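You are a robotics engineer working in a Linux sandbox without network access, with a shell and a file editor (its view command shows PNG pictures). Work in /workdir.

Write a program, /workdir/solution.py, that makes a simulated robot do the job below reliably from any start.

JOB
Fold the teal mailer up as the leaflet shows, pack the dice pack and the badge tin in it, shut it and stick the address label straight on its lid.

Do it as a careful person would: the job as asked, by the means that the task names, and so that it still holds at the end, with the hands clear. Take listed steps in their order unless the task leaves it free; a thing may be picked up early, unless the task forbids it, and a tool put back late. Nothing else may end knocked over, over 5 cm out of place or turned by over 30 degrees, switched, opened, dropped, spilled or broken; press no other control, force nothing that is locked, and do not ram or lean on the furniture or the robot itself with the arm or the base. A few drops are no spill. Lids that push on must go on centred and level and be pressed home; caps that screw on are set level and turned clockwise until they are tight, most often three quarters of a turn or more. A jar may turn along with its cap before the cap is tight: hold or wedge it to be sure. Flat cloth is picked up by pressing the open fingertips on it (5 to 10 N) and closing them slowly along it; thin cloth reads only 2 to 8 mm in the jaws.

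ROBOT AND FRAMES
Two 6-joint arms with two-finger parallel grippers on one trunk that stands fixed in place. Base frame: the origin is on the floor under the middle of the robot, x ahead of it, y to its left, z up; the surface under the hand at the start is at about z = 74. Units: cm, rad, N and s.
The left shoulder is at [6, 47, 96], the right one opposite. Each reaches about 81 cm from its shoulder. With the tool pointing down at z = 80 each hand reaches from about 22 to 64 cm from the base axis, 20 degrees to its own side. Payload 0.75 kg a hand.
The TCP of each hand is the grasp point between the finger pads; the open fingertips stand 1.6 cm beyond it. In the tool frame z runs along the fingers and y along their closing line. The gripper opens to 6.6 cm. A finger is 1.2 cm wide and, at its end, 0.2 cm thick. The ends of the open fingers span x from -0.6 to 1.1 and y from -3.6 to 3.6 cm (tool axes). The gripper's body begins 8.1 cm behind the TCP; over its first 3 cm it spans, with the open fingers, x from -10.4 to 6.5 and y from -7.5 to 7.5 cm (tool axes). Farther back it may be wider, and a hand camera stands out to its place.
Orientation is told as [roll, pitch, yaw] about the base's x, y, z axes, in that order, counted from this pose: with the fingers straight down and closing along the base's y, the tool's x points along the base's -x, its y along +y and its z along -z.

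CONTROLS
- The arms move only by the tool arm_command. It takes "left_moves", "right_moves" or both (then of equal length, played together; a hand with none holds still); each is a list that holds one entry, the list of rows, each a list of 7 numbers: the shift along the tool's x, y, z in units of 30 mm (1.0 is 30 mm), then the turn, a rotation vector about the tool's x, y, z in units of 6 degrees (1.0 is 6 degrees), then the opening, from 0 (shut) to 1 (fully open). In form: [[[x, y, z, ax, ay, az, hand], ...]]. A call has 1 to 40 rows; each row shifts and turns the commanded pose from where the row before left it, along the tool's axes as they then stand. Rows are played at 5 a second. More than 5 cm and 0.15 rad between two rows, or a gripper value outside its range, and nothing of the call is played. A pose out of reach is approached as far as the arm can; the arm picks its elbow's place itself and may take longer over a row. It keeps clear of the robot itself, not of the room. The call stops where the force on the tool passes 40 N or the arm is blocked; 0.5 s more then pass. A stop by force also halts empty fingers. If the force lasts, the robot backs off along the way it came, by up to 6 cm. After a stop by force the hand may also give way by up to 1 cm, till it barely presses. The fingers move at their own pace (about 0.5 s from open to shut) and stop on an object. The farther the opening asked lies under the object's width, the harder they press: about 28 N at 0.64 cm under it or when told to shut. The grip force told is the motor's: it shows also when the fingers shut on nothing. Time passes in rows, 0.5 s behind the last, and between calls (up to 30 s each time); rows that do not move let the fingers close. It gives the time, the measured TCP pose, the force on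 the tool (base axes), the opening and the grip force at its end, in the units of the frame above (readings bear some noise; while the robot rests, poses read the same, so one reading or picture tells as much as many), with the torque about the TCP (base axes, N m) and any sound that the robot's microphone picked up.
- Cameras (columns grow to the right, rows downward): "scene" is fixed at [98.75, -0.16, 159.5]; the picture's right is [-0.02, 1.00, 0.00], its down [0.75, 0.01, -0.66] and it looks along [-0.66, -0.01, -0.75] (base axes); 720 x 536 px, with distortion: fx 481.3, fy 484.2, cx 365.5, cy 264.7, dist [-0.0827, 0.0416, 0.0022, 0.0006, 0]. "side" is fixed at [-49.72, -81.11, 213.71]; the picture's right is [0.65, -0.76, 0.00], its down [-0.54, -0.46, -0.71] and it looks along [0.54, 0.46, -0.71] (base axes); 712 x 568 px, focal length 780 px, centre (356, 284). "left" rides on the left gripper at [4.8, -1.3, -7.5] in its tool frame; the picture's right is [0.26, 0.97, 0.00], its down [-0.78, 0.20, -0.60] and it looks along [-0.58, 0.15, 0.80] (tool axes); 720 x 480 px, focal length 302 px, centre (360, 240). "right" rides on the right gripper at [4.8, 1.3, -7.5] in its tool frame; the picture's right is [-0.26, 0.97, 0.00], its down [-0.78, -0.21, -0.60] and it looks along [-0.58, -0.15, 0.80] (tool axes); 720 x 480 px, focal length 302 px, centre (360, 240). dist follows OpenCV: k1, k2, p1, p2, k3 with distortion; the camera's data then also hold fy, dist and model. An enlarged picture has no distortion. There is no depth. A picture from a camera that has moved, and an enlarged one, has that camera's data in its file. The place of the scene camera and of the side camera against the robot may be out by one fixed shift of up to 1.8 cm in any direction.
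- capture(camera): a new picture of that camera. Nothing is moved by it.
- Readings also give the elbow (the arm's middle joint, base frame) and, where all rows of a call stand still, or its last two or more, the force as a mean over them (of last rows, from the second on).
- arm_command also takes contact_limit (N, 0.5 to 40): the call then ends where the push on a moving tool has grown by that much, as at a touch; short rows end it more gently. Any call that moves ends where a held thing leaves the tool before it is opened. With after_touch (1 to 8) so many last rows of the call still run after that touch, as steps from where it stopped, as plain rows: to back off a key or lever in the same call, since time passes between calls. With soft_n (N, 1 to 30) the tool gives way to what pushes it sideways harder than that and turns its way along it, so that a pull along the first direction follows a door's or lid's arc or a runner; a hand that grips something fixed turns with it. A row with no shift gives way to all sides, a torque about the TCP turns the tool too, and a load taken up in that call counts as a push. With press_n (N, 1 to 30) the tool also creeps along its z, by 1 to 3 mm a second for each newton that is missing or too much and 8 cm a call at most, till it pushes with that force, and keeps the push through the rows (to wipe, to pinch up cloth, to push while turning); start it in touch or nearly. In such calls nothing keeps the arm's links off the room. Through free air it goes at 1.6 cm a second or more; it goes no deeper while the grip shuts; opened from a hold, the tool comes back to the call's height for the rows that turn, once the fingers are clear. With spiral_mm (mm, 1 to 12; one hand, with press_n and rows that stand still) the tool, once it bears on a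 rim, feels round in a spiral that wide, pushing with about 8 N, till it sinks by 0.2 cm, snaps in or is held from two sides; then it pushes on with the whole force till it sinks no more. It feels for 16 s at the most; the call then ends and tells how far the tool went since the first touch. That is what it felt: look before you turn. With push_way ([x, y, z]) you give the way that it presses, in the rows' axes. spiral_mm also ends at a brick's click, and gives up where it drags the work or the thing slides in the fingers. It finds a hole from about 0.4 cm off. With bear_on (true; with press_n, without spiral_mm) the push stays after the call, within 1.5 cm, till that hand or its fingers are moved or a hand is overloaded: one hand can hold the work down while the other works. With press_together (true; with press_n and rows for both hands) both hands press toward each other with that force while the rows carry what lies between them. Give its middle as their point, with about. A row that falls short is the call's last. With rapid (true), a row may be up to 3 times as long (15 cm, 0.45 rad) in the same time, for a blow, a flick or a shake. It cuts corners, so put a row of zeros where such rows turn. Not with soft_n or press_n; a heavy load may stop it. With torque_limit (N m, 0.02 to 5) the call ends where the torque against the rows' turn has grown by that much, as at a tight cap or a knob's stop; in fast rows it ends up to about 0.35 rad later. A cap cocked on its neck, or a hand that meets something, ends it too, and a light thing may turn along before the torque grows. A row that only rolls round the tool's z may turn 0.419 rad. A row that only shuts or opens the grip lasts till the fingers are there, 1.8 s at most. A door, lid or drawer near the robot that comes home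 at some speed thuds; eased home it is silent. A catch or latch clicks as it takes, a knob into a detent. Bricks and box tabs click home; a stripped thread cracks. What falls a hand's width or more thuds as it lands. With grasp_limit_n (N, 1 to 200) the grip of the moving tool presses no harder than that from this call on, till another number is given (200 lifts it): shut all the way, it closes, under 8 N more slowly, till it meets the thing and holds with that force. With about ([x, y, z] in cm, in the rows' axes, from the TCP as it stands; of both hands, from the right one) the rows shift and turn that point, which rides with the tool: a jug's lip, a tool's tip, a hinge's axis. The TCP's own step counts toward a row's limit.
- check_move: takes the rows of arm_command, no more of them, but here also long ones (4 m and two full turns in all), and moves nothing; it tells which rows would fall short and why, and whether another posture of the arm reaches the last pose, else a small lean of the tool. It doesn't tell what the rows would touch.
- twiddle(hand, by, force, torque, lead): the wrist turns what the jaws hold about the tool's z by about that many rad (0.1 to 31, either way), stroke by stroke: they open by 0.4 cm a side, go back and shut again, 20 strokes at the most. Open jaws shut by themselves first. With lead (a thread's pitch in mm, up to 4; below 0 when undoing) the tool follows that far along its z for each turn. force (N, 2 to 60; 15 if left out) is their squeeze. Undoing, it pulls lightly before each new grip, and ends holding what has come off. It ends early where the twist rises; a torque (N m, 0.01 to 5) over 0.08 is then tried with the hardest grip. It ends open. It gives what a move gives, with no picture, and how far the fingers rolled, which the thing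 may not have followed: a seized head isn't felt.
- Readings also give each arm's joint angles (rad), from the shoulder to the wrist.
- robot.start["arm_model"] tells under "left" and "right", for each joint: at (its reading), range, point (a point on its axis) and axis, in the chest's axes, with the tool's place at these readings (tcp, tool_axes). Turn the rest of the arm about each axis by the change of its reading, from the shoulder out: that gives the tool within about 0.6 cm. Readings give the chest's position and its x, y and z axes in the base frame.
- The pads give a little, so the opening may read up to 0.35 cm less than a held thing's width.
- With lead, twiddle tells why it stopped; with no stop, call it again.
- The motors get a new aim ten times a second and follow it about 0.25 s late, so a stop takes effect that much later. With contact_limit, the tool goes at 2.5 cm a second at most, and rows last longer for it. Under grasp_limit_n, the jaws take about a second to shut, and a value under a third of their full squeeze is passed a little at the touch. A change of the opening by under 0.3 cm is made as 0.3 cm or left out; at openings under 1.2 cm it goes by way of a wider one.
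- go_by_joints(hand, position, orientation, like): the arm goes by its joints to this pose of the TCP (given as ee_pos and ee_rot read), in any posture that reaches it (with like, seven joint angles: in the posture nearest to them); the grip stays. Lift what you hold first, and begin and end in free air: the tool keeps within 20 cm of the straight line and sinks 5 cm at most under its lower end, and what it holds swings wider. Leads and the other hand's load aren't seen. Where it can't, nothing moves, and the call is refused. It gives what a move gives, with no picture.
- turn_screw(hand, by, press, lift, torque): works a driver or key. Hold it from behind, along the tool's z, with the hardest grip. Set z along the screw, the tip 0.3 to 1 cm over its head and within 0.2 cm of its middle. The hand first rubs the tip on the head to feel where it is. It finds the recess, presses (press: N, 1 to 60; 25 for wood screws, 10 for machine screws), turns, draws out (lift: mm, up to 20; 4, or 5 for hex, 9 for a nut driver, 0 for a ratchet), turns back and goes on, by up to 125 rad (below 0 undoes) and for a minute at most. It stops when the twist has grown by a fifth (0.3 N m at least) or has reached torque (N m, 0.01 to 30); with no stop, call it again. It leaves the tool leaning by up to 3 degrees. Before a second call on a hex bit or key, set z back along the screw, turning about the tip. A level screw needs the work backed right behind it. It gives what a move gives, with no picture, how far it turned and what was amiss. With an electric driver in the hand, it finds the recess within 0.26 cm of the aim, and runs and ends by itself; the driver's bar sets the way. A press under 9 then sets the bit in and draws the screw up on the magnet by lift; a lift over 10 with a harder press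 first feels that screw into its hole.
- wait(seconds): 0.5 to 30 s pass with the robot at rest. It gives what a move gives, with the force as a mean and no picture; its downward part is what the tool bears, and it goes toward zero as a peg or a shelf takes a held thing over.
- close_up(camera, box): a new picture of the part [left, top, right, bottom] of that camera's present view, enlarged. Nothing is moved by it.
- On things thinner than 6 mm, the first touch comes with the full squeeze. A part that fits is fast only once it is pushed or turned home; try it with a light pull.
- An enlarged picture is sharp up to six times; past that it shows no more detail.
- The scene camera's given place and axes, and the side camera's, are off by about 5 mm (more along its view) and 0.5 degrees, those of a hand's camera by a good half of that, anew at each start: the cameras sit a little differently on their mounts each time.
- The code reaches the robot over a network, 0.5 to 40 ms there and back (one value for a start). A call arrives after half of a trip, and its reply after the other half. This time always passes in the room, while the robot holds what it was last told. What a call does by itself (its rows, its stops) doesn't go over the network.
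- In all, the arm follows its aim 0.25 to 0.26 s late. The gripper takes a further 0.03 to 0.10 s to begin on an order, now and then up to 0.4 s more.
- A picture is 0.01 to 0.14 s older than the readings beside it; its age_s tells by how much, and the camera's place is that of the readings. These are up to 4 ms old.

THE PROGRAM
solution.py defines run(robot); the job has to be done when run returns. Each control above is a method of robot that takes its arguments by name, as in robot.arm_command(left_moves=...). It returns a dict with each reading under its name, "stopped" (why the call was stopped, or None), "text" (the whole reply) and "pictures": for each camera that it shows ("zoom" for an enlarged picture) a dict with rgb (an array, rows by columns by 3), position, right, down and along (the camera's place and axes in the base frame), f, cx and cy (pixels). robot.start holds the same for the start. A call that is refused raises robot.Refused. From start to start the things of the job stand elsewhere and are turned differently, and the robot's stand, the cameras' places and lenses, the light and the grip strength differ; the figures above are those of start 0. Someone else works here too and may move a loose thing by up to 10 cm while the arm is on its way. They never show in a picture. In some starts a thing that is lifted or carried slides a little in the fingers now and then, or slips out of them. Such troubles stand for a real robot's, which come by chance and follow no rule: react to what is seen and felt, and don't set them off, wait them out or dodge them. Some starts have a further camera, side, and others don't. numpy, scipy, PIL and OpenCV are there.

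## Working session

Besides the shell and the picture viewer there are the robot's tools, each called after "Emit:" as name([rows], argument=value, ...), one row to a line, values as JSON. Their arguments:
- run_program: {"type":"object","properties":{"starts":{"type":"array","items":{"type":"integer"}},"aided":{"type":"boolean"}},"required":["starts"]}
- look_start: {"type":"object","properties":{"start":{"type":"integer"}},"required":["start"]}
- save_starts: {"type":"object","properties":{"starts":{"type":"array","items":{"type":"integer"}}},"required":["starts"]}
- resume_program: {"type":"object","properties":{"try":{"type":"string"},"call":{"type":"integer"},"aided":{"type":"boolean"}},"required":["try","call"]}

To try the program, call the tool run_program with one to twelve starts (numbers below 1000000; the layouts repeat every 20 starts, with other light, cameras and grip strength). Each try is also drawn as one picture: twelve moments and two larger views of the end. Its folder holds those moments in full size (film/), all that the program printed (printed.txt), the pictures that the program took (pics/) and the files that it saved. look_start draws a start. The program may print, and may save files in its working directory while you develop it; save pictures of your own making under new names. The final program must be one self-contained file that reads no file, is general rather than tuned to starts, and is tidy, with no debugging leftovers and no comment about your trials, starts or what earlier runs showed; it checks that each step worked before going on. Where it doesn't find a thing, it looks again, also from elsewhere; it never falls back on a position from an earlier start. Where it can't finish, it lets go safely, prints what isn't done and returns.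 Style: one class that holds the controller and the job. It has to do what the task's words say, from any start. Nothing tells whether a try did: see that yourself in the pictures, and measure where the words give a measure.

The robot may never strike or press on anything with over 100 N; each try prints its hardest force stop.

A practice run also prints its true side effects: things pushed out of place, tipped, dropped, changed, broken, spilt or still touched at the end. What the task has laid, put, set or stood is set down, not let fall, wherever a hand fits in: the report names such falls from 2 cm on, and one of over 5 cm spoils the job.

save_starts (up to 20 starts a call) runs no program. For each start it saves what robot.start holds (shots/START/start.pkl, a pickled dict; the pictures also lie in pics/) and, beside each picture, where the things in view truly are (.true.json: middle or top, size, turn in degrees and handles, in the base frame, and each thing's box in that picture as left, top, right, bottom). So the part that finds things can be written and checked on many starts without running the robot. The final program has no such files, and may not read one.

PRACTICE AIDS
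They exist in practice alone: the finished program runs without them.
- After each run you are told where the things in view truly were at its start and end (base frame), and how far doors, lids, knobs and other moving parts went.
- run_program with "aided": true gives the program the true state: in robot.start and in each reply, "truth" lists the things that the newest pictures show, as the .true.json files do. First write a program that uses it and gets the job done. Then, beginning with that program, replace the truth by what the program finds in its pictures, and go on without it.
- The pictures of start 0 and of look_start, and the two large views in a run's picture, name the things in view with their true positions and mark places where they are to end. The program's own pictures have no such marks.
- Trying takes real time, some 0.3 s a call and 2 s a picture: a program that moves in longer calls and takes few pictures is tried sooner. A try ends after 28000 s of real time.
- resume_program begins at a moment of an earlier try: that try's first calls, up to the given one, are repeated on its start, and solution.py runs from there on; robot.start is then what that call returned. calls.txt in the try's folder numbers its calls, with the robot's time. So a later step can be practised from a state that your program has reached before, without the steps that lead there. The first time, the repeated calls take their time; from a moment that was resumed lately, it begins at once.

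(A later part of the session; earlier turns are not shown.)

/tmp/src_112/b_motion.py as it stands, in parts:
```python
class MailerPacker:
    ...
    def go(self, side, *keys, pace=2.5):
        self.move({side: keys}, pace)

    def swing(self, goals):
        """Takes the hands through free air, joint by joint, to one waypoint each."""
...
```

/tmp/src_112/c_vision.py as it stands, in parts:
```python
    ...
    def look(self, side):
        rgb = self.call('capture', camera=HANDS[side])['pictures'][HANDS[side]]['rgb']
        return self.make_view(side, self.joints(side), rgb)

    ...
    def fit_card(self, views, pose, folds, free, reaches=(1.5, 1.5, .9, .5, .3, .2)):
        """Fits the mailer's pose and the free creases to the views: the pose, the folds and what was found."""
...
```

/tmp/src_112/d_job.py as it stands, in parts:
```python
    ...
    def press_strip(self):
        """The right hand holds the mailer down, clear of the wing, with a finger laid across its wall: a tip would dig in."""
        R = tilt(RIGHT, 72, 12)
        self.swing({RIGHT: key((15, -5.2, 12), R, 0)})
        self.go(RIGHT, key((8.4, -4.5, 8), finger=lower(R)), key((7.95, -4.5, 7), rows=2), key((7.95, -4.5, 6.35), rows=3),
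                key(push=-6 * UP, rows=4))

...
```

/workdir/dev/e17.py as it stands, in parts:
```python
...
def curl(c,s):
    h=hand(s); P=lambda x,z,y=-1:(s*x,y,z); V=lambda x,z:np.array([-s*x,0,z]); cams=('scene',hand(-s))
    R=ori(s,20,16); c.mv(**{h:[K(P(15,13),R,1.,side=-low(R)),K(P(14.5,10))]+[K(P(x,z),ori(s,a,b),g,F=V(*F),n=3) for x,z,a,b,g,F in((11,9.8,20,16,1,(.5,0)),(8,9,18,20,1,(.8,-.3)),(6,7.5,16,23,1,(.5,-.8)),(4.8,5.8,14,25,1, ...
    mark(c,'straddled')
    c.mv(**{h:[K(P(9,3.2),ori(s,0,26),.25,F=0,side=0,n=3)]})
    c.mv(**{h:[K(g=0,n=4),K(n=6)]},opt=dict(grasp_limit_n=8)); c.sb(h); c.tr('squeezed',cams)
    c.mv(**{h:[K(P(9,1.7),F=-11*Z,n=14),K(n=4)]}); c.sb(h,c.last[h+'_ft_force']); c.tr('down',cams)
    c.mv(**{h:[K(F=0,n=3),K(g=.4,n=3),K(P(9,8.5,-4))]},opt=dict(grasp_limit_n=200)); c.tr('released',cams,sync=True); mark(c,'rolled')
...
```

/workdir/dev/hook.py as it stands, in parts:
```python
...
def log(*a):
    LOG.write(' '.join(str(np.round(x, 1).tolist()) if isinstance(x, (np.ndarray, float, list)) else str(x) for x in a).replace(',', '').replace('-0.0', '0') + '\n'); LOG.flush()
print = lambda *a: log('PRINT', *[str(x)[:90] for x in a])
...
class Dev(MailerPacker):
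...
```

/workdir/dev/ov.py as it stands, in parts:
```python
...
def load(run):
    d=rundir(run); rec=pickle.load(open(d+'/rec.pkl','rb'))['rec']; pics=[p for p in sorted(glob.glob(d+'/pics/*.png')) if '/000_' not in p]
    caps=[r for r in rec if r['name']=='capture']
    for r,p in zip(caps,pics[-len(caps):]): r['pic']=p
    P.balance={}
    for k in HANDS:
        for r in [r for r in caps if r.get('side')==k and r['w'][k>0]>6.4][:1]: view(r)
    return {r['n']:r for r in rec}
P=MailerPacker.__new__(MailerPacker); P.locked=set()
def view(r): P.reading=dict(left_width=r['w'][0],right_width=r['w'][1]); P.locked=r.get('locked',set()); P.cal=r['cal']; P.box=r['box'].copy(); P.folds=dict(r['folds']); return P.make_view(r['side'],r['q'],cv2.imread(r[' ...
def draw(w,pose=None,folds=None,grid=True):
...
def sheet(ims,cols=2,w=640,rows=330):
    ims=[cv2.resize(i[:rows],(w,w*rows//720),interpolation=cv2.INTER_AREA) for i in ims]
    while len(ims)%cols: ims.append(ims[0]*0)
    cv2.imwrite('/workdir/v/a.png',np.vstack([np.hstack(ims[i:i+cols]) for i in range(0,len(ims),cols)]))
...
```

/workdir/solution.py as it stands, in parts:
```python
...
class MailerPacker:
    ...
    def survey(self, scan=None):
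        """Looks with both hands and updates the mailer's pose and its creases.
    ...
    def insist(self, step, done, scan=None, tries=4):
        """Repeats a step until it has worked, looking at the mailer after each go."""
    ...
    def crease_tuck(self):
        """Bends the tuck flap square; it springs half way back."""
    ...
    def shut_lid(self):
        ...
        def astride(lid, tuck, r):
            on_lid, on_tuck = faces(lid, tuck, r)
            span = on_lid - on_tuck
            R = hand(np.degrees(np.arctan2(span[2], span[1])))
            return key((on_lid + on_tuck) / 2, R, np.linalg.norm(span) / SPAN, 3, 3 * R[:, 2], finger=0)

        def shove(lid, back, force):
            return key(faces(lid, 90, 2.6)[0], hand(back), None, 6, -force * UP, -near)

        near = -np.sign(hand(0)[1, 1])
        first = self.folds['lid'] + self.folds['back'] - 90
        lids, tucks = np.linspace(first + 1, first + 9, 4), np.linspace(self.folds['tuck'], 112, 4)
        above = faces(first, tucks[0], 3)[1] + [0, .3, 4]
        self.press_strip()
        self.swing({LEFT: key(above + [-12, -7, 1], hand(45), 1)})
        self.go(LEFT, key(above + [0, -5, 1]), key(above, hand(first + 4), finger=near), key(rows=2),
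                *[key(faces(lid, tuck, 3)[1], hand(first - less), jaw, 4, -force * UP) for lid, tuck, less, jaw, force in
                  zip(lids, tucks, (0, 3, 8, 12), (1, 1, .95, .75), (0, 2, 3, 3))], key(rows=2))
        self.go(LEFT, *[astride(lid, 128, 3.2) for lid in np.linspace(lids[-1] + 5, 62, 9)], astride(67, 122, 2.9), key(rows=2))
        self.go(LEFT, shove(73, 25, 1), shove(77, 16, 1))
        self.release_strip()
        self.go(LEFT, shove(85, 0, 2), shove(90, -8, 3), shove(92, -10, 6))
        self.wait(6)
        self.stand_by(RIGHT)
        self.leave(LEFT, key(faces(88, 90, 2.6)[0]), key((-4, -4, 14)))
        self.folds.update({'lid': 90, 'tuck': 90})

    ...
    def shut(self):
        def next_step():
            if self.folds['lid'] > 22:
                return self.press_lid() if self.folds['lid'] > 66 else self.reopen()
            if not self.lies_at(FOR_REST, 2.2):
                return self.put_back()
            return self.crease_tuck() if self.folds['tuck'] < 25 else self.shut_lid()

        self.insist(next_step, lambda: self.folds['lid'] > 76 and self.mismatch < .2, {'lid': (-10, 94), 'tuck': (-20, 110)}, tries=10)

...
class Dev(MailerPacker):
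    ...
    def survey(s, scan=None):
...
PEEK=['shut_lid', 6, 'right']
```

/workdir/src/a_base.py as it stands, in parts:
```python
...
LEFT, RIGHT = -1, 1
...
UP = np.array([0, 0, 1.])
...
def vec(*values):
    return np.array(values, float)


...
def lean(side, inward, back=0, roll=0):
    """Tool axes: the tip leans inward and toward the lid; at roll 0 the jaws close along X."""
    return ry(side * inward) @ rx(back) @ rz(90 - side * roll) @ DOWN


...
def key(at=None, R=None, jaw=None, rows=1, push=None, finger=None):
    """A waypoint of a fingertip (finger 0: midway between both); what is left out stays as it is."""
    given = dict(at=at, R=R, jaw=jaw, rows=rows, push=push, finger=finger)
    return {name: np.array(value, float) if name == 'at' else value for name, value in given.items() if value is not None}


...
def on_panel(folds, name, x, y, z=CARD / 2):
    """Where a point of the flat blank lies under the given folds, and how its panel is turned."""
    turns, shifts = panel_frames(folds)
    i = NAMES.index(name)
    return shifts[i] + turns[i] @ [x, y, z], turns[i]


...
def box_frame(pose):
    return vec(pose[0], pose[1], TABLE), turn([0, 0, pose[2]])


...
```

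```bash
cd /workdir && dev/l 118 | cut -c1-150 | head -60; ls runs/118_start103/pics | grep png | head -30 | tr '\n' ' '; cat dev/m | head -20
```

```text
/workdir/runs/118_start103
== 13 shutting the lid @349 t=985 cpu=0
353 L [-2.6 -2.4 21.8] [-0.3 0.2 0.2] 6.59 [-5 12 -1] 
355 L [-2.8 3.1 22.7] [-0.3 0.1 0.1] 6.59 [-15 18 -7] 
357 L [-2.7 3.6 19.8] [-0.2 0.1 0.0] 6.59 [4 -4 5] 
359 L [-2.8 2.3 17.5] [-0.3 0.3 0.2] 6.59 [-16 19 -2] l=8 tf=54 
361 L [-2.6 1.5 16.2] [-0.1 0.2 0.9] 5.42 [-15 15 9] l=19 tf=58 
363 L [-2.6 1.4 16.1] [-0.1 0.1 1.2] 5.02 [-3 4 14] 
365 L [-2.1 1.2 14.0] [0.4 -0.5 1.0] 3.19 [10 -12 8] l=40 tf=55 
367 L [-2.3 -0.2 12.6] [0.2 -0.5 0.5] 3.17 [7 -12 4] l=53 
369 L [-2.4 -1.2 11.2] [0.1 -0.4 0.3] 3.15 [6 -13 1] l=64 
371 L [-2.6 -1.8 9.8] [-0.1 0 0.4] 3.15 [-1 -3 6] l=74 
373 L [-2.7 -2.1 8.4] [-0.2 0.5 0.3] 3.11 [1 -2 6] l=82 
375 L [-2.8 -2.0 8.5] [-0.3 0.6 0.3] 3.11 [0 -3 6] 
377 L [-2.8 -1.9 8.2] [-0.3 0.0 -0.2] 3.13 [0 1 -7] l=78 
379 L [-2.7 -2.0 8.1] [-0.2 0.1 0.2] 3.13 [-6 12 2] 
381 R [10.7 -4.8 8.1] [-0.1 0.3 0.1] 0.00 [4 5 -12] 
383 R [12.7 -4.9 9.1] [-0.3 0.6 0.1] 0.00 [6 6 -11] 
385 L [-2.7 -2.2 6.9] [-0.2 0.1 0.0] 3.13 [-8 10 3] l=85 
387 L [-2.6 -2.3 6.6] [-0.1 0.1 0.4] 3.09 [-10 12 8] tf=38 
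389 L [-2.7 -2.2 6.6] [-0.2 0.1 0.6] 3.02 [-10 12 15] tf=29 
396 leave [0.2 -0.2 -0.4] 408 88 8 | l 53/54 tf 37/38 rlw 112/99
407 reopen [0.3 -0.2 -1.0] 486 87 22 | l 10/13 tf 114/37
414 leave [0.1 -0.1 -0.3] 496 88 27 | l 13/14 tf 115/48 rlw 106/99
418 L [-2.4 -4.8 17.6] [-0.1 0.3 0.2] 6.55 [-4 13 1] 
420 L [-2.6 1.2 18.9] [-0.1 0.1 0.3] 6.55 [-10 14 -4] l=4 tf=42 
422 L [-2.6 0.5 14.6] [-0.1 0 0.2] 6.55 [-10 12 -1] l=11 
424 L [-2.7 -0.1 14.0] [-0.2 0 -0.1] 6.55 [-12 13 -1] 
426 L [-2.8 -0.3 13.6] [-0.3 0.2 -0.3] 4.98 [-8 8 -1] 
428 L [-2.8 -0.3 13.6] [-0.3 0.2 -0.3] 4.98 [-7 8 0] 
430 L [-2.8 1.1 12.8] [-0.3 0.7 0.6] 3.13 [10 -12 3] l=22 tf=14 
432 L [-2.8 0.1 12.0] [-0.3 0.6 0.6] 3.13 [10 -14 1] l=30 
434 L [-2.8 -0.5 11.1] [-0.3 0.8 0.8] 3.11 [7 -11 1] l=38 
436 L [-2.8 -1.2 9.7] [-0.3 0.7 0.4] 3.15 [1 -2 10] l=48 tf=11 
438 L [-2.7 -1.4 8.9] [-0.2 1.2 0.7] 3.15 [3 -6 6] l=55 tf=9 
440 L [-2.8 -1.5 8.8] [-0.3 1.1 0.6] 3.15 [4 -4 6] 
442 L [-2.9 -0.8 9.2] [-0.4 1.2 0.7] 3.15 [3 -1 -1] l=62 tf=-24 
444 L [-2.8 -1.2 8.6] [-0.3 0.9 0.7] 3.15 [-5 12 7] l=68 tf=-46 
446 R [10.7 -4.8 8.0] [-0.1 0.3 0.0] 0.00 [6 5 -11] 
448 R [12.8 -5.1 9.0] [-0.2 0.4 0] 0.00 [6 5 -9] 
450 L [-2.5 -1.2 8.4] [0 1.1 1.6] 3.59 [-9 13 16] l=70 tf=-64 
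452 L [-2.5 -0.1 8.7] [0.0 2.3 2.5] 3.67 [-8 13 23] l=76 tf=-67 
454 L [-2.6 0.4 8.7] [-0.1 2.7 2.7] 3.67 [-8 13 26] l=79 
458 STOP row 7 (left hand): the held thing left the tool; the commanded p leave<shut_lid<next_step
464 leave [0.7 0.1 -1.1] 209 63 17 | bw 95/91 l 39/45 tf -20/-31 rlw 95/100
475 reopen [0.2 -0.1 -1.3] 434 89 21 | l 13/17 tf -21/-23 rlw 105/100
489 crease_tuck [0.1 -0.1 -0.4] 367 88 28 | l 10/11 tf 44/38
493 L [-2.3 -4.3 21.2] [-0.1 0.2 0.2] 6.59 [-4 11 0] 
495 L [-2.7 1.9 22.4] [-0.2 0.2 0.2] 6.59 [-10 14 -4] 
497 L [-2.5 0.9 18.0] [0 0 0.2] 6.59 [1 -3 6] l=14 tf=43 
499 L [-2.4 -0.4 15.8] [0.1 -0.2 0] 6.59 [-11 11 -1] l=28 tf=53 
501 L [-2.8 -0.1 14.0] [-0.3 0.1 -0.1] 4.89 [-7 10 0] l=37 tf=49 
503 L [-2.8 -0.1 13.9] [-0.3 0.1 -0.2] 4.89 [-7 9 1] 
505 L [-2.6 0.7 12.3] [-0.1 0.1 -0.1] 3.09 [11 -14 -1] l=46 
507 L [-2.7 -0.1 11.6] [-0.2 0.3 0.1] 3.09 [9 -13 -2] l=54 
509 L [-2.7 -0.8 10.6] [-0.2 0.4 0.1] 3.09 [8 -13 -2] l=63 
511 L [-2.6 -1.1 9.3] [-0.1 0.7 0.1] 3.09 [1 -2 6] l=73 
513 L [-2.9 -1.6 8.4] [-0.4 1.0 0.3] 3.07 [3 -2 7] l=81 rlw=114 
515 L [-2.9 -1.6 8.4] [-0.4 1.0 0.2] 3.04 [2 -1 6] 
517 L [-2.7 -1.4 9.0] [-0.2 0.6 0.5] 3.04 [1 1 -4] 
398_right.png 403_right.png 405_right.png 407_right.png 409_right.png 411_right.png 413_right.png 415_right.png 417_right.png 419_right.png 421_right.png 424_right.png 426_right.png 428_right.png 430_right.png 432_right.png 434_right.png 436_right.png 438_right.png 440_right.png 445_left.png 446_right.png 457_left.png 458_right.png 464_left.png 465_right.png 470_right.png 472_right.png 475_right.png 477_right.png #!/usr/bin/env python3
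import sys,glob,cv2,numpy as np,os
# usage: m run cols scale [crop=x0,y0,x1,y1] names...
d=sorted(glob.glob('/workdir/runs/*'))[-1] if sys.argv[1]=='.' else glob.glob(f'/workdir/runs/{sys.argv[1]}*')[0]
cols=int(sys.argv[2]); w=int(sys.argv[3]); args=sys.argv[4:]; crop=None
if args[0].startswith('crop='): crop=list(map(int,args.pop(0)[5:].split(',')))
a=[]
for n in args:
    for f in sorted(glob.glob(f'{d}/{n}*.png' if '/' in n else f'{d}/pics/{n}*.png')):
        im=cv2.imread(f)
        if crop: im=im[crop[1]:crop[3],crop[0]:crop[2]]
        hh=a[0].shape[0] if a else int(w*im.shape[0]/im.shape[1])
        im=cv2.resize(im,(w,hh),interpolation=cv2.INTER_AREA if w<im.shape[1] else cv2.INTER_CUBIC); cv2.putText(im,os.path.basename(f)[:-4],(3,14),0,.5,(0,0,255),1); a.append(im)
while len(a)%cols: a.append(a[0]*0)
cv2.imwrite('/workdir/v/a.png',np.vstack([np.hstack(a[i:i+cols]) for i in range(0,len(a),cols)]))
```

```bash
cd /workdir && dev/m 118 4 450 crop=60,0,660,330 405_ 407_ 409_ 411_ 413_ 415_ 417_ 421_ ; PEEK=shut_lid,4,right dev/mk 13 13 117_start83 s340
```

```text
117_start83 call 340
```

View /workdir/v/a.png

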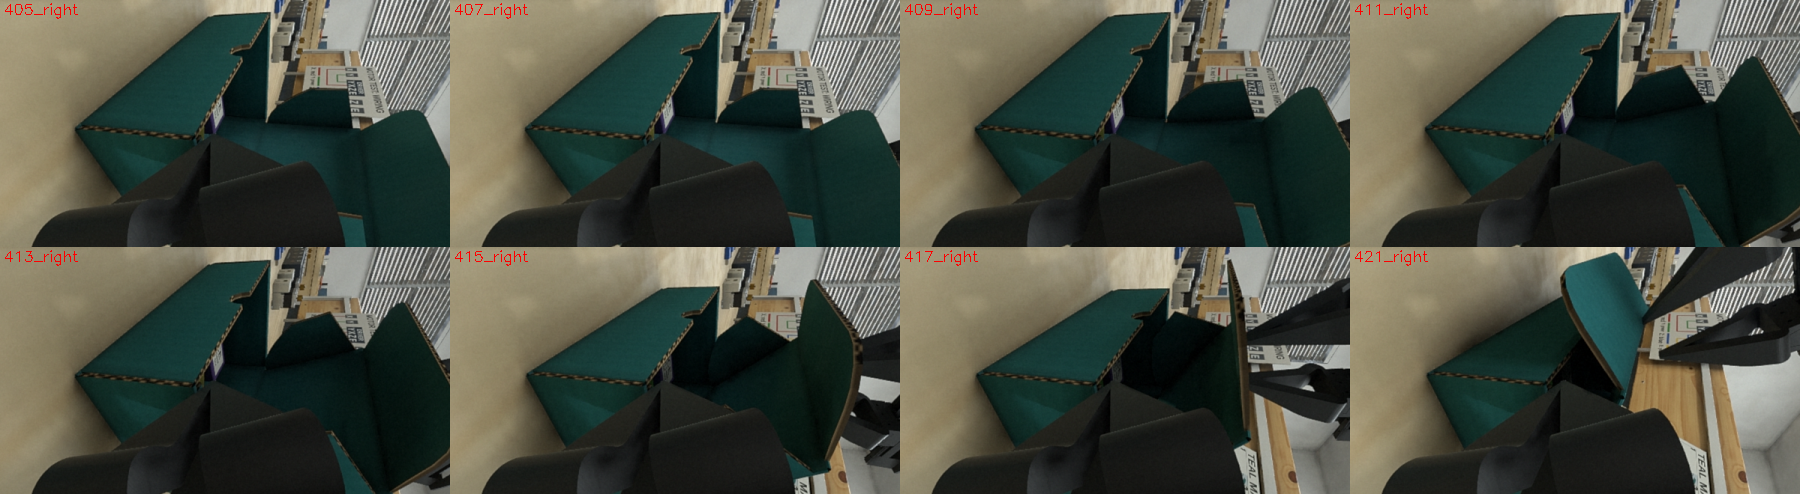

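Emit:
resume_program(try="117_start83", call=340, aided=true)

```text
start 83: the program ran to its end; ended at 1027 s after 72 calls; force stops 1, the hardest at 40 N; side effects: none; picture: runs/119_start83/film.png
truly, at the start (base frame, cm): teal mailer middle [28.5, 1.1, 74.1], turned -72.0 degrees; dice pack middle [57.3, 46.5, 74.9], turned -69.0 degrees; teal mailer inside top [28.9, 1.2, 74.3], turned -72.0 degrees; badge tin middle [42.8, 43.5, 74.8], turned -7.0 degrees; address label middle [38.6, -39.0, 81.5], turned -59.0 degrees; teal mailer right outer wall middle [32.4, -10.6, 74.1], turned to -0.0 degrees (shut 90.0, open 0.0); teal mailer right back ear middle [39.9, -7.1, 74.1], turned to 0.0 degrees (shut 90.0, open 0.0); teal mailer right wall top middle [33.4, -13.7, 74.1], turned to 0.0 degrees (shut 90.0, open 0.0); teal mailer back wall middle [36.5, 3.7, 74.1], turned to -0.0 degrees (shut 90.0, open 0.0); teal mailer right inner wall middle [34.4, -16.8, 74.1], turned to 0.0 degrees (shut 90.0, open 0.0); teal mailer right front ear middle [24.3, -12.3, 74.1], turned to -0.0 degrees (shut 90.0, open 0.0); teal mailer right lid wing middle [47.5, -3.5, 74.1], turned to 0.0 degrees (shut 90.0, open 0.0); teal mailer front wall middle [20.6, -1.5, 74.1], turned to 0.0 degrees (shut 90.0, open 0.0); teal mailer lid middle [44.2, 6.3, 74.1], turned to -0.0 degrees (shut 90.0, open 0.0); teal mailer left back ear middle [32.8, 14.5, 74.1], turned to 0.0 degrees (shut 90.0, open 0.0); teal mailer left outer wall middle [24.7, 12.8, 74.1], turned to -0.0 degrees (shut 90.0, open 0.0)
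truly, at the end (base frame, cm): teal mailer middle [37.7, 2.1, 74.1], turned -91.0 degrees; teal mailer inside top [38.1, 2.1, 74.3], turned -91.0 degrees; badge tin middle [37.6, -0.8, 75.1], turned -87.0 degrees; address label middle [38.6, -39.0, 81.5], turned -59.0 degrees; teal mailer left wall top middle [37.8, 11.1, 80.0], turned to 92.9 degrees (shut 90.0, open 0.0); label feeder middle [42.8, -36.5, 77.7], turned -59.0 degrees; teal mailer left front ear middle [34.8, 11.1, 77.0], turned to 89.5 degrees (shut 90.0, open 0.0); teal mailer left outer wall middle [37.8, 11.4, 77.1], turned to 89.5 degrees (shut 90.0, open 0.0); teal mailer left lid wing middle [37.9, 9.9, 77.7], turned to 100.0 degrees (shut 90.0, open 0.0); teal mailer left inner wall middle [37.8, 10.7, 77.1], turned to 86.4 degrees (shut 90.0, open 0.0); teal mailer right wall top middle [37.6, -6.9, 80.0], turned to 93.2 degrees (shut 90.0, open 0.0); teal mailer left back ear middle [40.8, 11.1, 76.9], turned to 89.5 degrees (shut 90.0, open 0.0); teal mailer right front ear middle [34.5, -6.9, 77.0], turned to 89.5 degrees (shut 90.0, open 0.0); teal mailer right outer wall middle [37.5, -7.3, 77.1], turned to 89.5 degrees (shut 90.0, open 0.0); teal mailer right inner wall middle [37.6, -6.6, 77.1], turned to 86.1 degrees (shut 90.0, open 0.0); teal mailer right lid wing middle [37.7, -5.7, 77.7], turned to 100.1 degrees (shut 90.0, open 0.0)
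truly, parts that move: teal mailer right outer wall turns from 90 (shut) to 0 (open) degrees: -0 at the start, -2.9 to 90.5 on the way, 89.5 at the end; teal mailer right back ear turns from 90 (shut) to 0 (open) degrees: 0 at the start, -71.9 to 152.1 on the way, 89.5 at the end; teal mailer right wall top turns from 90 (shut) to 0 (open) degrees: 0 at the start, -0.7 to 98.5 on the way, 93.2 at the end; teal mailer back wall turns from 90 (shut) to 0 (open) degrees: -0 at the start, -0.1 to 160.8 on the way, 91 at the end; teal mailer right inner wall turns from 90 (shut) to 0 (open) degrees: 0 at the start, 0 to 109.9 on the way, 86.1 at the end; teal mailer right front ear turns from 90 (shut) to 0 (open) degrees: -0 at the start, -71.3 to 163.5 on the way, 89.5 at the end; teal mailer right lid wing turns from 90 (shut) to 0 (open) degrees: 0 at the start, 0 to 172 on the way, 100.1 at the end; teal mailer front wall turns from 90 (shut) to 0 (open) degrees: 0 at the start, 0 to 160.7 on the way, 89.3 at the end
```

```bash
cd /workdir && dev/l 119 | cut -c1-150 | head -34; ls runs/119_start83/pics | grep png | head -14 | tr '\n' ' '; dev/m 119 4 450 crop=120,0,720,400 $(ls runs/119_start83/pics | grep png | sed -n 5,12p | cut -c1-4)
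```

```text
/workdir/runs/119_start83
== 13 shutting the lid @340 t=941 cpu=0
344 L [-4.9 -1.3 23.4] [0.0 0 -0.3] 6.59 [-4 11 -2] 
346 L [-2.6 -0.4 21.7] [-0.2 0.2 -0.1] 6.59 [-8 13 -4] 
348 L [-2.7 3.3 22.4] [-0.2 0.2 -0.1] 6.59 [-13 16 -6] 
350 L [-2.4 3.8 21.5] [0.1 -0.1 -0.1] 6.59 [3 -3 5] 
352 L [-2.5 3.2 18.1] [0 -0.1 -0.3] 6.59 [18 -19 5] l=2 tf=55 
354 L [-2.6 2.2 17.4] [-0.1 0.0 0.1] 6.59 [-16 15 0] l=5 tf=68 
356 L [-2.6 1.8 16.2] [-0.1 0.1 0.1] 5.94 [-1 1 7] tf=93 
358 L [-2.6 1.8 15.4] [-0.1 0.3 0.3] 5.02 [-1 2 9] tf=111 
360 L [-2.6 1.8 15.4] [-0.1 0.3 0.3] 5.02 [-5 6 6] 
362 L [-2.4 2.1 14.1] [0.1 -0.3 0.7] 3.12 [9 -9 6] l=12 tf=116 
364 L [-2.4 1.0 13.6] [0.1 -0.4 0.7] 3.12 [9 -12 7] l=20 
366 L [-2.4 0.0 12.8] [0.1 -0.4 0.6] 3.14 [5 -8 8] l=29 
368 L [-2.4 -0.8 11.9] [0.1 -0.4 0.5] 3.17 [5 -9 5] l=39 
370 L [-2.3 -1.5 10.8] [0.2 -0.3 0.3] 3.17 [3 -10 4] l=48 
372 L [-2.4 -2.1 9.5] [0.1 -0.3 0] 3.20 [-3 -2 10] l=58 
374 L [-2.4 -2.3 8.4] [0.1 -0.1 -0.1] 3.18 [-3 -2 6] l=66 
376 L [-2.4 -2.5 8.1] [0.1 0.1 -0.1] 3.18 [1 -6 5] 
378 L [-2.5 -1.4 9.0] [0.0 0.3 0.3] 3.22 [0 0 0] tf=107 
380 STOP row 4 (left hand): the held thing left the tool; the commanded p shut_lid<next_step<shut
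383 L [-2.6 -1.7 8.5] [-0.1 0.3 0.2] 3.06 [-4 11 3] l=71 tf=103 
385 L [-2.7 -1.9 8.0] [-0.2 0.2 0.0] 3.07 [-5 12 3] l=75 tf=101 
387 R [8.1 -4.6 6.9] [-0.3 0.0 0.1] 0.00 [5 5 -11] 
389 R [12.8 -5.3 8.9] [-0.2 0.2 -0.1] 0.00 [5 6 -10] 
391 L [-2.6 -2.0 7.3] [-0.1 0.2 0.0] 3.06 [-7 12 2] l=81 tf=98 
393 L [-2.7 -2.2 6.6] [-0.2 0.1 -0.1] 3.07 [-8 11 2] l=86 tf=94 
395 L [-2.6 -2.2 6.1] [-0.1 0.1 -0.1] 3.06 [-9 11 4] l=89 tf=90 
397 L [-2.7 -2.3 5.7] [-0.2 0.1 -0.3] 3.04 [-8 11 6] l=91 tf=88 
399 L [-2.6 -2.3 5.8] [-0.1 0.0 -0.1] 3.01 [-10 12 8] 
406 leave [0.1 0.1 0.5] 392 81 9 | l 84/92 tf 86/88
PRINT The mailer is folded packed shut and labelled.
END 412 t 1026.7
388_right.png 393_right.png 395_right.png 397_right.png 399_right.png 401_right.png 403_right.png 405_right.png 407_right.png 409_right.png 411_right.png 413_right.png 415_right.png 417_right.png 
```

View /workdir/v/a.png

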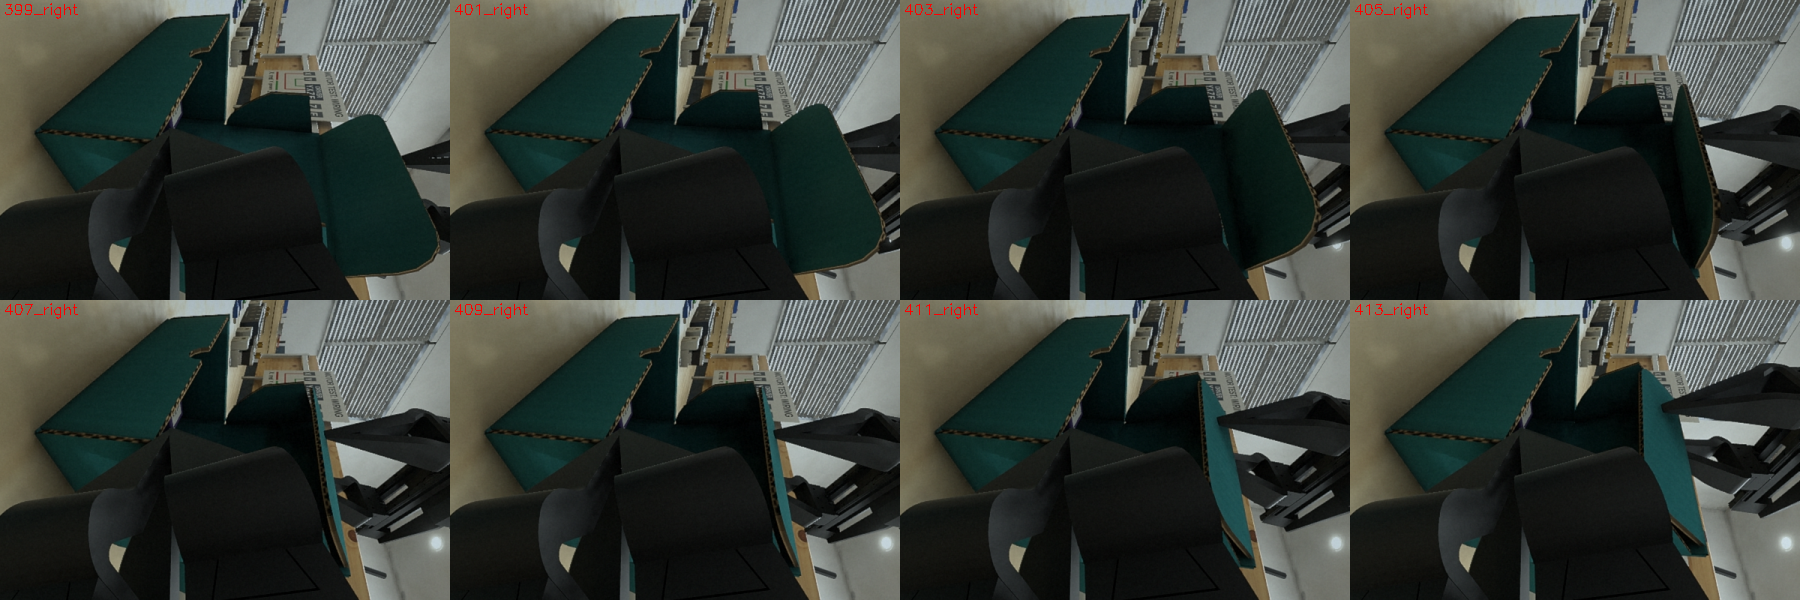

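```bash
cd /workdir && cat dev/x10.py; cat > dev/x11.py <<'E'

def shut_lid(self):
    def faces(lid, tuck, r):
        folds = {'back': 89, 'lid': lid + 1, 'tuck': tuck}
        return on_panel(folds, 'lid', -2.5, 21.73 - r, 0)[0], on_panel(folds, 'tuck', -2.5, 21.73 + r, 0)[0]
    def hand(back): return lean(LEFT, 6, back, -90)
    near = -np.sign(hand(0)[1, 1]); first = self.folds['lid'] + self.folds['back'] - 90
    above = faces(first, self.folds['tuck'], 3)[1] + [0, .3, 4]
    self.press_strip()
    self.swing({LEFT: key(above + [-12, -7, 1], hand(45), 1)})
    self.go(LEFT, key(above + [0, -5, 1]), key(above, hand(first + 4), finger=near), key(rows=2))
    self.look(LEFT); self.look(RIGHT); log(self.n, 'looked')
    self.go(LEFT, key(above - UP * 2.5), key(rows=2))
    self.look(LEFT); self.look(RIGHT); log(self.n, 'looked')
    raise KeyError
Dev.shut_lid = shut_lid
E
X=x11 dev/mk 13 13 117_start103 s349
```

```text
def _sq(s, *a):
    s.call('close_up', camera='scene', box=[230, 150, 500, 350]); s.call('capture', camera='right'); s.call('capture', camera='left')
    log('L', s.tip(LEFT), 'R', s.tip(RIGHT), {k: round(v) for k, v in s.TF.items() if abs(v) > 2})
    raise KeyError('stop')
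Dev.squash = _sq
117_start103 call 349
```

Emit:
resume_program(try="117_start103", call=349, aided=true)

```text
start 103: the program ran to its end; ended at 1003 s after 9 calls; force stops 0; side effects: mailer right roll is still touched; picture: runs/120_start103/film.png
truly, at the start (base frame, cm): teal mailer middle [28.5, 1.1, 74.1], turned -72.0 degrees; dice pack middle [57.3, 46.5, 74.9], turned -69.0 degrees; teal mailer inside top [28.9, 1.2, 74.3], turned -72.0 degrees; badge tin middle [42.8, 43.5, 74.8], turned -7.0 degrees; address label middle [38.6, -39.0, 81.5], turned -59.0 degrees; teal mailer right outer wall middle [32.4, -10.6, 74.1], turned to -0.0 degrees (shut 90.0, open 0.0); teal mailer right back ear middle [39.9, -7.1, 74.1], turned to 0.0 degrees (shut 90.0, open 0.0); teal mailer right wall top middle [33.4, -13.7, 74.1], turned to 0.0 degrees (shut 90.0, open 0.0); teal mailer right inner wall middle [34.4, -16.8, 74.1], turned to 0.0 degrees (shut 90.0, open 0.0); teal mailer left lid wing middle [41.0, 16.1, 74.1], turned to 0.0 degrees (shut 90.0, open 0.0); teal mailer right front ear middle [24.3, -12.3, 74.1], turned to -0.0 degrees (shut 90.0, open 0.0); teal mailer back wall middle [36.5, 3.7, 74.1], turned to -0.0 degrees (shut 90.0, open 0.0); teal mailer right lid wing middle [47.5, -3.5, 74.1], turned to 0.0 degrees (shut 90.0, open 0.0); teal mailer front wall middle [20.6, -1.5, 74.1], turned to 0.0 degrees (shut 90.0, open 0.0); teal mailer left back ear middle [32.8, 14.5, 74.1], turned to 0.0 degrees (shut 90.0, open 0.0); teal mailer lid middle [44.2, 6.3, 74.1], turned to -0.0 degrees (shut 90.0, open 0.0)
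truly, at the end (base frame, cm): teal mailer middle [37.5, 2.1, 74.1], turned -90.0 degrees; dice pack middle [37.7, 5.5, 75.2], turned 0.0 degrees; teal mailer inside top [37.9, 2.1, 74.3], turned -90.0 degrees; badge tin middle [37.5, -0.2, 75.1], turned -85.0 degrees; address label middle [38.6, -39.0, 81.5], turned -59.0 degrees; teal mailer right front ear middle [34.4, -6.9, 77.0], turned to 90.1 degrees (shut 90.0, open 0.0); teal mailer right wall top middle [37.5, -6.8, 80.0], turned to 93.2 degrees (shut 90.0, open 0.0); teal mailer right outer wall middle [37.5, -7.2, 77.1], turned to 90.4 degrees (shut 90.0, open 0.0); teal mailer tuck flap middle [41.0, 2.1, 92.4], turned to 42.9 degrees (shut 90.0, open 0.0); teal mailer right lid wing middle [40.7, -5.7, 85.3], turned to 100.2 degrees (shut 90.0, open 0.0); teal mailer front wall middle [32.1, 2.1, 77.1], turned to 89.6 degrees (shut 90.0, open 0.0); teal mailer lid middle [42.9, 2.1, 85.3], turned to 1.5 degrees (shut 90.0, open 0.0); teal mailer left lid wing middle [40.8, 9.9, 85.3], turned to 99.5 degrees (shut 90.0, open 0.0); teal mailer back wall middle [42.9, 2.1, 77.1], turned to 89.4 degrees (shut 90.0, open 0.0); teal mailer left wall top middle [37.5, 11.1, 80.0], turned to 93.2 degrees (shut 90.0, open 0.0); teal mailer left inner wall middle [37.5, 10.7, 77.1], turned to 86.1 degrees (shut 90.0, open 0.0)
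truly, parts that move: teal mailer right outer wall turns from 90 (shut) to 0 (open) degrees: -0 at the start, -0 to 90.4 on the way, 90.4 at the end; teal mailer right back ear turns from 90 (shut) to 0 (open) degrees: 0 at the start, 0 to 90.1 on the way, 90.1 at the end; teal mailer right wall top turns from 90 (shut) to 0 (open) degrees: 0 at the start, 0 to 93.2 on the way, 93.2 at the end; teal mailer right inner wall turns from 90 (shut) to 0 (open) degrees: 0 at the start, 0 to 86.1 on the way, 86.1 at the end; teal mailer left lid wing turns from 90 (shut) to 0 (open) degrees: 0 at the start, 0 to 99.5 on the way, 99.5 at the end; teal mailer right front ear turns from 90 (shut) to 0 (open) degrees: -0 at the start, -0 to 90.1 on the way, 90.1 at the end; teal mailer back wall turns from 90 (shut) to 0 (open) degrees: -0 at the start, -0 to 89.4 on the way, 89.4 at the end; teal mailer right lid wing turns from 90 (shut) to 0 (open) degrees: 0 at the start, 0 to 100.2 on the way, 100.2 at the end
```

```bash
cd /workdir && X=x11 dev/mk 13 13 117_start83 s340
```

```text
117_start83 call 340
```

Emit:
resume_program(try="117_start83", call=340, aided=true)

```text
start 83: the program ran to its end; ended at 959 s after 9 calls; force stops 0; side effects: mailer right roll is still touched; picture: runs/121_start83/film.png
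truly, at the start (base frame, cm): teal mailer middle [28.5, 1.1, 74.1], turned -72.0 degrees; dice pack middle [57.3, 46.5, 74.9], turned -69.0 degrees; teal mailer inside top [28.9, 1.2, 74.3], turned -72.0 degrees; badge tin middle [42.8, 43.5, 74.8], turned -7.0 degrees; address label middle [38.6, -39.0, 81.5], turned -59.0 degrees; teal mailer right outer wall middle [32.4, -10.6, 74.1], turned to -0.0 degrees (shut 90.0, open 0.0); teal mailer right back ear middle [39.9, -7.1, 74.1], turned to 0.0 degrees (shut 90.0, open 0.0); teal mailer right wall top middle [33.4, -13.7, 74.1], turned to 0.0 degrees (shut 90.0, open 0.0); teal mailer back wall middle [36.5, 3.7, 74.1], turned to -0.0 degrees (shut 90.0, open 0.0); teal mailer right inner wall middle [34.4, -16.8, 74.1], turned to 0.0 degrees (shut 90.0, open 0.0); teal mailer right front ear middle [24.3, -12.3, 74.1], turned to -0.0 degrees (shut 90.0, open 0.0); teal mailer right lid wing middle [47.5, -3.5, 74.1], turned to 0.0 degrees (shut 90.0, open 0.0); teal mailer front wall middle [20.6, -1.5, 74.1], turned to 0.0 degrees (shut 90.0, open 0.0); teal mailer lid middle [44.2, 6.3, 74.1], turned to -0.0 degrees (shut 90.0, open 0.0); teal mailer left back ear middle [32.8, 14.5, 74.1], turned to 0.0 degrees (shut 90.0, open 0.0); teal mailer left outer wall middle [24.7, 12.8, 74.1], turned to -0.0 degrees (shut 90.0, open 0.0)
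truly, at the end (base frame, cm): teal mailer middle [37.4, 2.1, 74.1], turned -90.0 degrees; dice pack middle [37.1, 5.5, 75.2], turned 0.0 degrees; teal mailer inside top [37.8, 2.1, 74.3], turned -90.0 degrees; badge tin middle [37.4, -0.8, 75.1], turned -85.0 degrees; address label middle [38.6, -39.0, 81.5], turned -59.0 degrees; teal mailer right front ear middle [34.5, -6.9, 77.0], turned to 90.0 degrees (shut 90.0, open 0.0); teal mailer right wall top middle [37.5, -6.8, 80.0], turned to 93.2 degrees (shut 90.0, open 0.0); teal mailer tuck flap middle [41.2, 2.1, 92.4], turned to 46.1 degrees (shut 90.0, open 0.0); teal mailer right outer wall middle [37.5, -7.2, 77.1], turned to 90.4 degrees (shut 90.0, open 0.0); teal mailer right lid wing middle [40.9, -5.7, 85.4], turned to 100.4 degrees (shut 90.0, open 0.0); teal mailer front wall middle [32.0, 2.1, 77.1], turned to 89.9 degrees (shut 90.0, open 0.0); teal mailer lid middle [43.0, 2.2, 85.3], turned to -0.5 degrees (shut 90.0, open 0.0); teal mailer left lid wing middle [40.8, 10.0, 85.4], turned to 100.1 degrees (shut 90.0, open 0.0); teal mailer back wall middle [42.8, 2.2, 77.1], turned to 89.4 degrees (shut 90.0, open 0.0); teal mailer left wall top middle [37.3, 11.1, 80.0], turned to 93.1 degrees (shut 90.0, open 0.0); teal mailer left inner wall middle [37.3, 10.7, 77.1], turned to 86.2 degrees (shut 90.0, open 0.0)
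truly, parts that move: teal mailer right outer wall turns from 90 (shut) to 0 (open) degrees: -0 at the start, -0 to 90.4 on the way, 90.4 at the end; teal mailer right back ear turns from 90 (shut) to 0 (open) degrees: 0 at the start, 0 to 90 on the way, 90 at the end; teal mailer right wall top turns from 90 (shut) to 0 (open) degrees: 0 at the start, 0 to 93.3 on the way, 93.2 at the end; teal mailer back wall turns from 90 (shut) to 0 (open) degrees: -0 at the start, -0 to 89.4 on the way, 89.4 at the end; teal mailer right inner wall turns from 90 (shut) to 0 (open) degrees: 0 at the start, 0 to 86.1 on the way, 86 at the end; teal mailer right front ear turns from 90 (shut) to 0 (open) degrees: -0 at the start, -0 to 90 on the way, 90 at the end; teal mailer right lid wing turns from 90 (shut) to 0 (open) degrees: 0 at the start, 0 to 100.4 on the way, 100.4 at the end; teal mailer front wall turns from 90 (shut) to 0 (open) degrees: 0 at the start, 0 to 89.9 on the way, 89.9 at the end
```

```bash
cd /workdir && python3 - <<'E'
import sys; sys.path.insert(0,'/workdir/dev')
from ov import *
ims=[]
for run in ('120','121'):
    R=load(run)
    for n,r in R.items():
        if r.get('side')==LEFT:
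            v=view(r); m=r['T']['teal mailer']; tb=vec(*m['centre'][:2],np.radians(m['yaw']))+r['gauge']
            ims.append(draw(v,r['box'],r['folds']))
            b,f,found=P.fit_card([v],r['box'],r['folds'],['lid','tuck'],(1.5,1.5,.9,.5,.3,.2))
            def pt(b,f,y): o,B=box_frame(b); return box_frame(r['box'])[1].T@(o+B@on_panel(f,'tuck',-2.5,y,0)[0]-box_frame(r['box'])[0])
            print(run,n,'box',((b-r['box'])*[1,1,57.3]).round(1),'lid %.1f>%.1f tuck %.1f>%.1f'%(r['folds']['lid'],f['lid'],r['folds']['tuck'],f['tuck']),found.sum(),found.mean().round(2),'crease',(pt(b,f,21.73)-pt(r['box'],r['folds'],21.73)).round(2),'edge',(pt(b,f,27)-pt(r['box'],r['folds'],27)).round(2))
            ims.append(draw(v,b,f))
sheet(ims,cols=4,w=480,rows=480)
E
```

```text
120 354 box [-0.2  0.1 -0.4] lid -2.2>-2.4 tuck 44.0>48.5 126 0.99 crease [-0.06 -0.13  0.01] edge [-0.09 -0.4  -0.28]
120 357 box [-0.2 -0.1 -0.2] lid -2.2>-2.2 tuck 44.0>49.6 125 0.98 crease [ 0.07 -0.22  0.01] edge [ 0.06 -0.57 -0.36]
121 345 box [ 0.  -0.4 -0.5] lid -1.3>-0.5 tuck 48.0>48.9 127 0.99 crease [ 0.46 -0.11  0.01] edge [ 0.43 -0.22 -0.11]
121 348 box [ 0.1  0.  -0.4] lid -1.3>-0.4 tuck 48.0>50.6 93 0.89 crease [ 0.   -0.1   0.01] edge [-0.03 -0.31 -0.23]
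```

View /workdir/v/a.png

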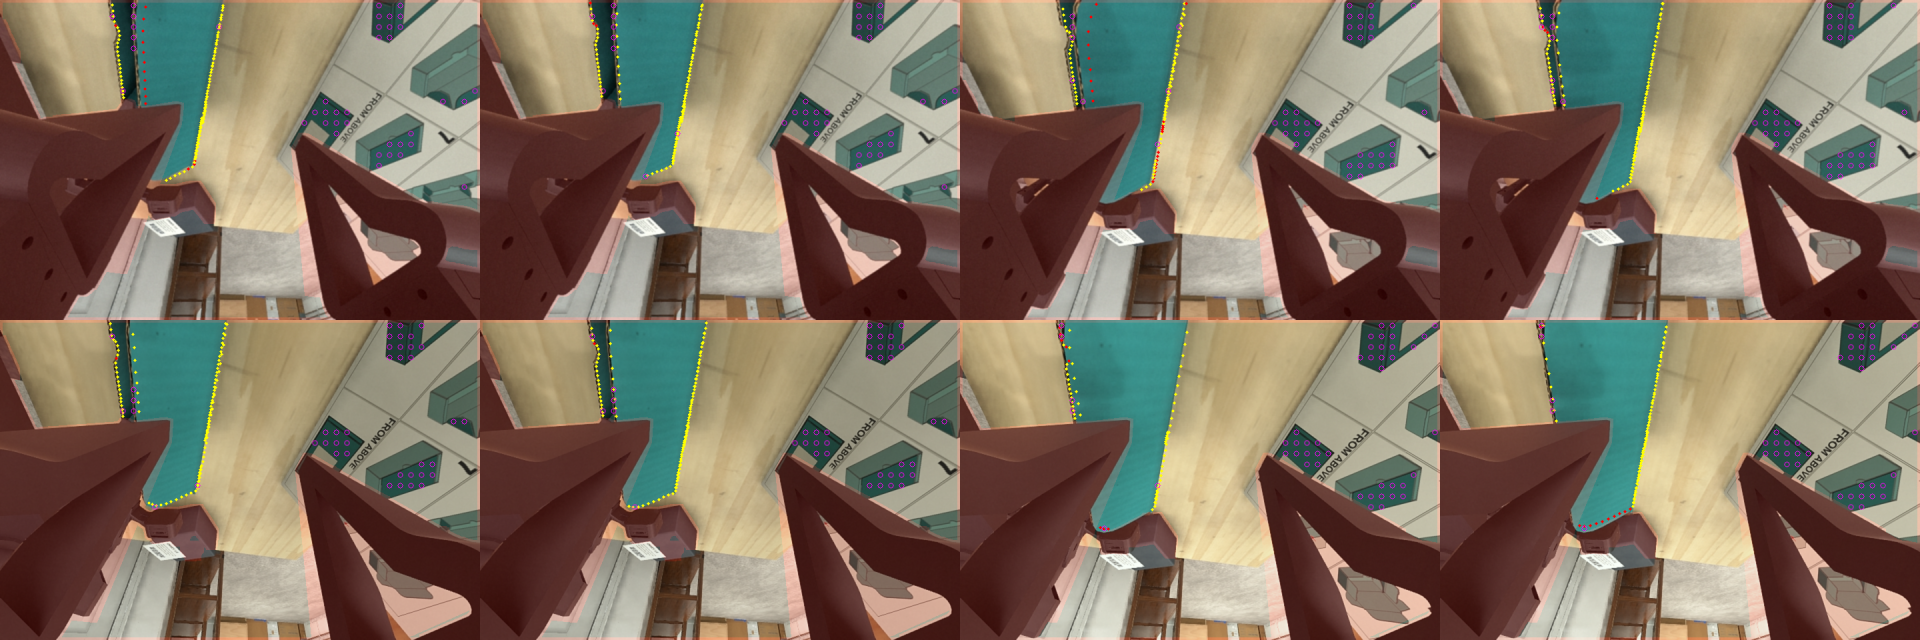

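```bash
cd /workdir && python3 - <<'E'
import sys; sys.path.insert(0,'dev'); from sub import *
sub("    def shut_lid(self):", "    def shut_lid(self, lever):")
sub("""        lids, tucks = np.linspace(first + 1, first + 9, 4), np.linspace(self.folds['tuck'], 112, 4)
        above = faces(first, tucks[0], 3)[1] + [0, .3, 4]
""","""        curl = np.linspace((first + 1, min(self.folds['tuck'], 60), lever), (first + 9, 112, 3), 4)
        above = faces(*curl[0])[1] + [0, .3, 4]
""")
sub("""                *[key(faces(lid, tuck, 3)[1], hand(first - less), jaw, 4, -force * UP) for lid, tuck, less, jaw, force in
                  zip(lids, tucks, (0, 3, 8, 12), (1, 1, .95, .75), (0, 2, 3, 3))], key(rows=2))
        self.go(LEFT, *[astride(lid, 128, 3.2) for lid in np.linspace(lids[-1] + 5, 62, 9)], astride(67, 122, 2.9), key(rows=2))
""","""                *[key(faces(*state)[1], hand(first - less), jaw, 4, -force * UP) for state, less, jaw, force in
                  zip(curl, (0, 3, 8, 12), (1, 1, .95, .75), (0, 2, 3, 3))], key(rows=2))
        self.go(LEFT, *[astride(lid, 128, 3.2) for lid in np.linspace(first + 14, 62, 9)], astride(67, 122, 2.9), key(rows=2))
""")
sub("""            return self.crease_tuck() if self.folds['tuck'] < 25 else self.shut_lid()

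        self.insist(next_step, lambda: self.folds['lid'] > 76 and self.mismatch < .2, {'lid': (-10, 94), 'tuck': (-20, 110)}, tries=10)""",
"""            return self.crease_tuck() if self.folds['tuck'] < 25 else self.shut_lid(next(levers))

        levers = cycle((4, 4.6, 3.3))
        self.insist(next_step, lambda: self.folds['lid'] > 76 and self.mismatch < .2, {'lid': (-10, 94), 'tuck': (-46, 90)}, tries=14)""")
E
cat > dev/x12.py <<'E'

_shut = Dev.shut_lid
def shut_lid(self, lever):
    self.box = self.box + [OFF, 0, 0]
    _shut(self, lever)
    self.survey({'lid': (-10, 94), 'tuck': (-46, 90)})
    raise KeyError
Dev.shut_lid = shut_lid
E
cat > dev/sh <<'E'
#!/bin/bash
# sh run mark off
X=x12 PEEK=shut_lid,6,right dev/mk 13 13 $1 $2; echo "OFF=$3" >> solution.py
E
chmod +x dev/sh; dev/sh 117_start103 s349 0.3
```

```text
117_start103 call 349
```

Emit:
resume_program(try="117_start103", call=349, aided=true)

```text
start 103: the program ran to its end; ended at 1049 s after 50 calls; force stops 0; side effects: none; picture: runs/122_start103/film.png
truly, at the start (base frame, cm): teal mailer middle [28.5, 1.1, 74.1], turned -72.0 degrees; dice pack middle [57.3, 46.5, 74.9], turned -69.0 degrees; teal mailer inside top [28.9, 1.2, 74.3], turned -72.0 degrees; badge tin middle [42.8, 43.5, 74.8], turned -7.0 degrees; address label middle [38.6, -39.0, 81.5], turned -59.0 degrees; teal mailer right outer wall middle [32.4, -10.6, 74.1], turned to -0.0 degrees (shut 90.0, open 0.0); teal mailer right back ear middle [39.9, -7.1, 74.1], turned to 0.0 degrees (shut 90.0, open 0.0); teal mailer right wall top middle [33.4, -13.7, 74.1], turned to 0.0 degrees (shut 90.0, open 0.0); teal mailer right inner wall middle [34.4, -16.8, 74.1], turned to 0.0 degrees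 (shut 90.0, open 0.0); teal mailer left lid wing middle [41.0, 16.1, 74.1], turned to 0.0 degrees (shut 90.0, open 0.0); teal mailer right front ear middle [24.3, -12.3, 74.1], turned to -0.0 degrees (shut 90.0, open 0.0); teal mailer back wall middle [36.5, 3.7, 74.1], turned to -0.0 degrees (shut 90.0, open 0.0); teal mailer right lid wing middle [47.5, -3.5, 74.1], turned to 0.0 degrees (shut 90.0, open 0.0); teal mailer front wall middle [20.6, -1.5, 74.1], turned to 0.0 degrees (shut 90.0, open 0.0); teal mailer left back ear middle [32.8, 14.5, 74.1], turned to 0.0 degrees (shut 90.0, open 0.0); teal mailer lid middle [44.2, 6.3, 74.1], turned to -0.0 degrees (shut 90.0, open 0.0)
truly, at the end (base frame, cm): teal mailer middle [38.0, 1.9, 74.1], turned -93.0 degrees; dice pack middle [38.3, 5.4, 75.2], turned -3.0 degrees; teal mailer inside top [38.4, 1.9, 74.3], turned -93.0 degrees; badge tin middle [37.9, -0.3, 75.1], turned -87.0 degrees; address label middle [38.6, -39.0, 81.5], turned -59.0 degrees; teal mailer right wall top middle [37.6, -7.1, 80.0], turned to 93.2 degrees (shut 90.0, open 0.0); teal mailer left wall top middle [38.5, 10.9, 80.0], turned to 93.0 degrees (shut 90.0, open 0.0); teal mailer right outer wall middle [37.5, -7.4, 77.1], turned to 89.5 degrees (shut 90.0, open 0.0); teal mailer left outer wall middle [38.5, 11.3, 77.1], turned to 89.5 degrees (shut 90.0, open 0.0); teal mailer right lid wing middle [37.7, -5.9, 77.7], turned to 100.1 degrees (shut 90.0, open 0.0); teal mailer left lid wing middle [38.5, 9.8, 77.7], turned to 99.4 degrees (shut 90.0, open 0.0); teal mailer right inner wall middle [37.6, -6.7, 77.1], turned to 86.1 degrees (shut 90.0, open 0.0); teal mailer left inner wall middle [38.5, 10.6, 77.1], turned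 to 86.3 degrees (shut 90.0, open 0.0); teal mailer lid middle [38.1, 1.9, 79.8], turned to 91.5 degrees (shut 90.0, open 0.0); label feeder middle [42.8, -36.5, 77.7], turned -59.0 degrees; teal mailer front wall middle [32.6, 2.2, 77.1], turned to 89.4 degrees (shut 90.0, open 0.0)
truly, parts that move: teal mailer right outer wall turns from 90 (shut) to 0 (open) degrees: -0 at the start, -0 to 90.4 on the way, 89.5 at the end; teal mailer right back ear turns from 90 (shut) to 0 (open) degrees: 0 at the start, 0 to 91 on the way, 89.5 at the end; teal mailer right wall top turns from 90 (shut) to 0 (open) degrees: 0 at the start, 0 to 93.2 on the way, 93.2 at the end; teal mailer right inner wall turns from 90 (shut) to 0 (open) degrees: 0 at the start, 0 to 86.1 on the way, 86.1 at the end; teal mailer left lid wing turns from 90 (shut) to 0 (open) degrees: 0 at the start, 0 to 99.5 on the way, 99.4 at the end; teal mailer right front ear turns from 90 (shut) to 0 (open) degrees: -0 at the start, -0 to 90.1 on the way, 89.5 at the end; teal mailer back wall turns from 90 (shut) to 0 (open) degrees: -0 at the start, -0 to 91 on the way, 91 at the end; teal mailer right lid wing turns from 90 (shut) to 0 (open) degrees: 0 at the start, 0 to 103.7 on the way, 100.1 at the end
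```

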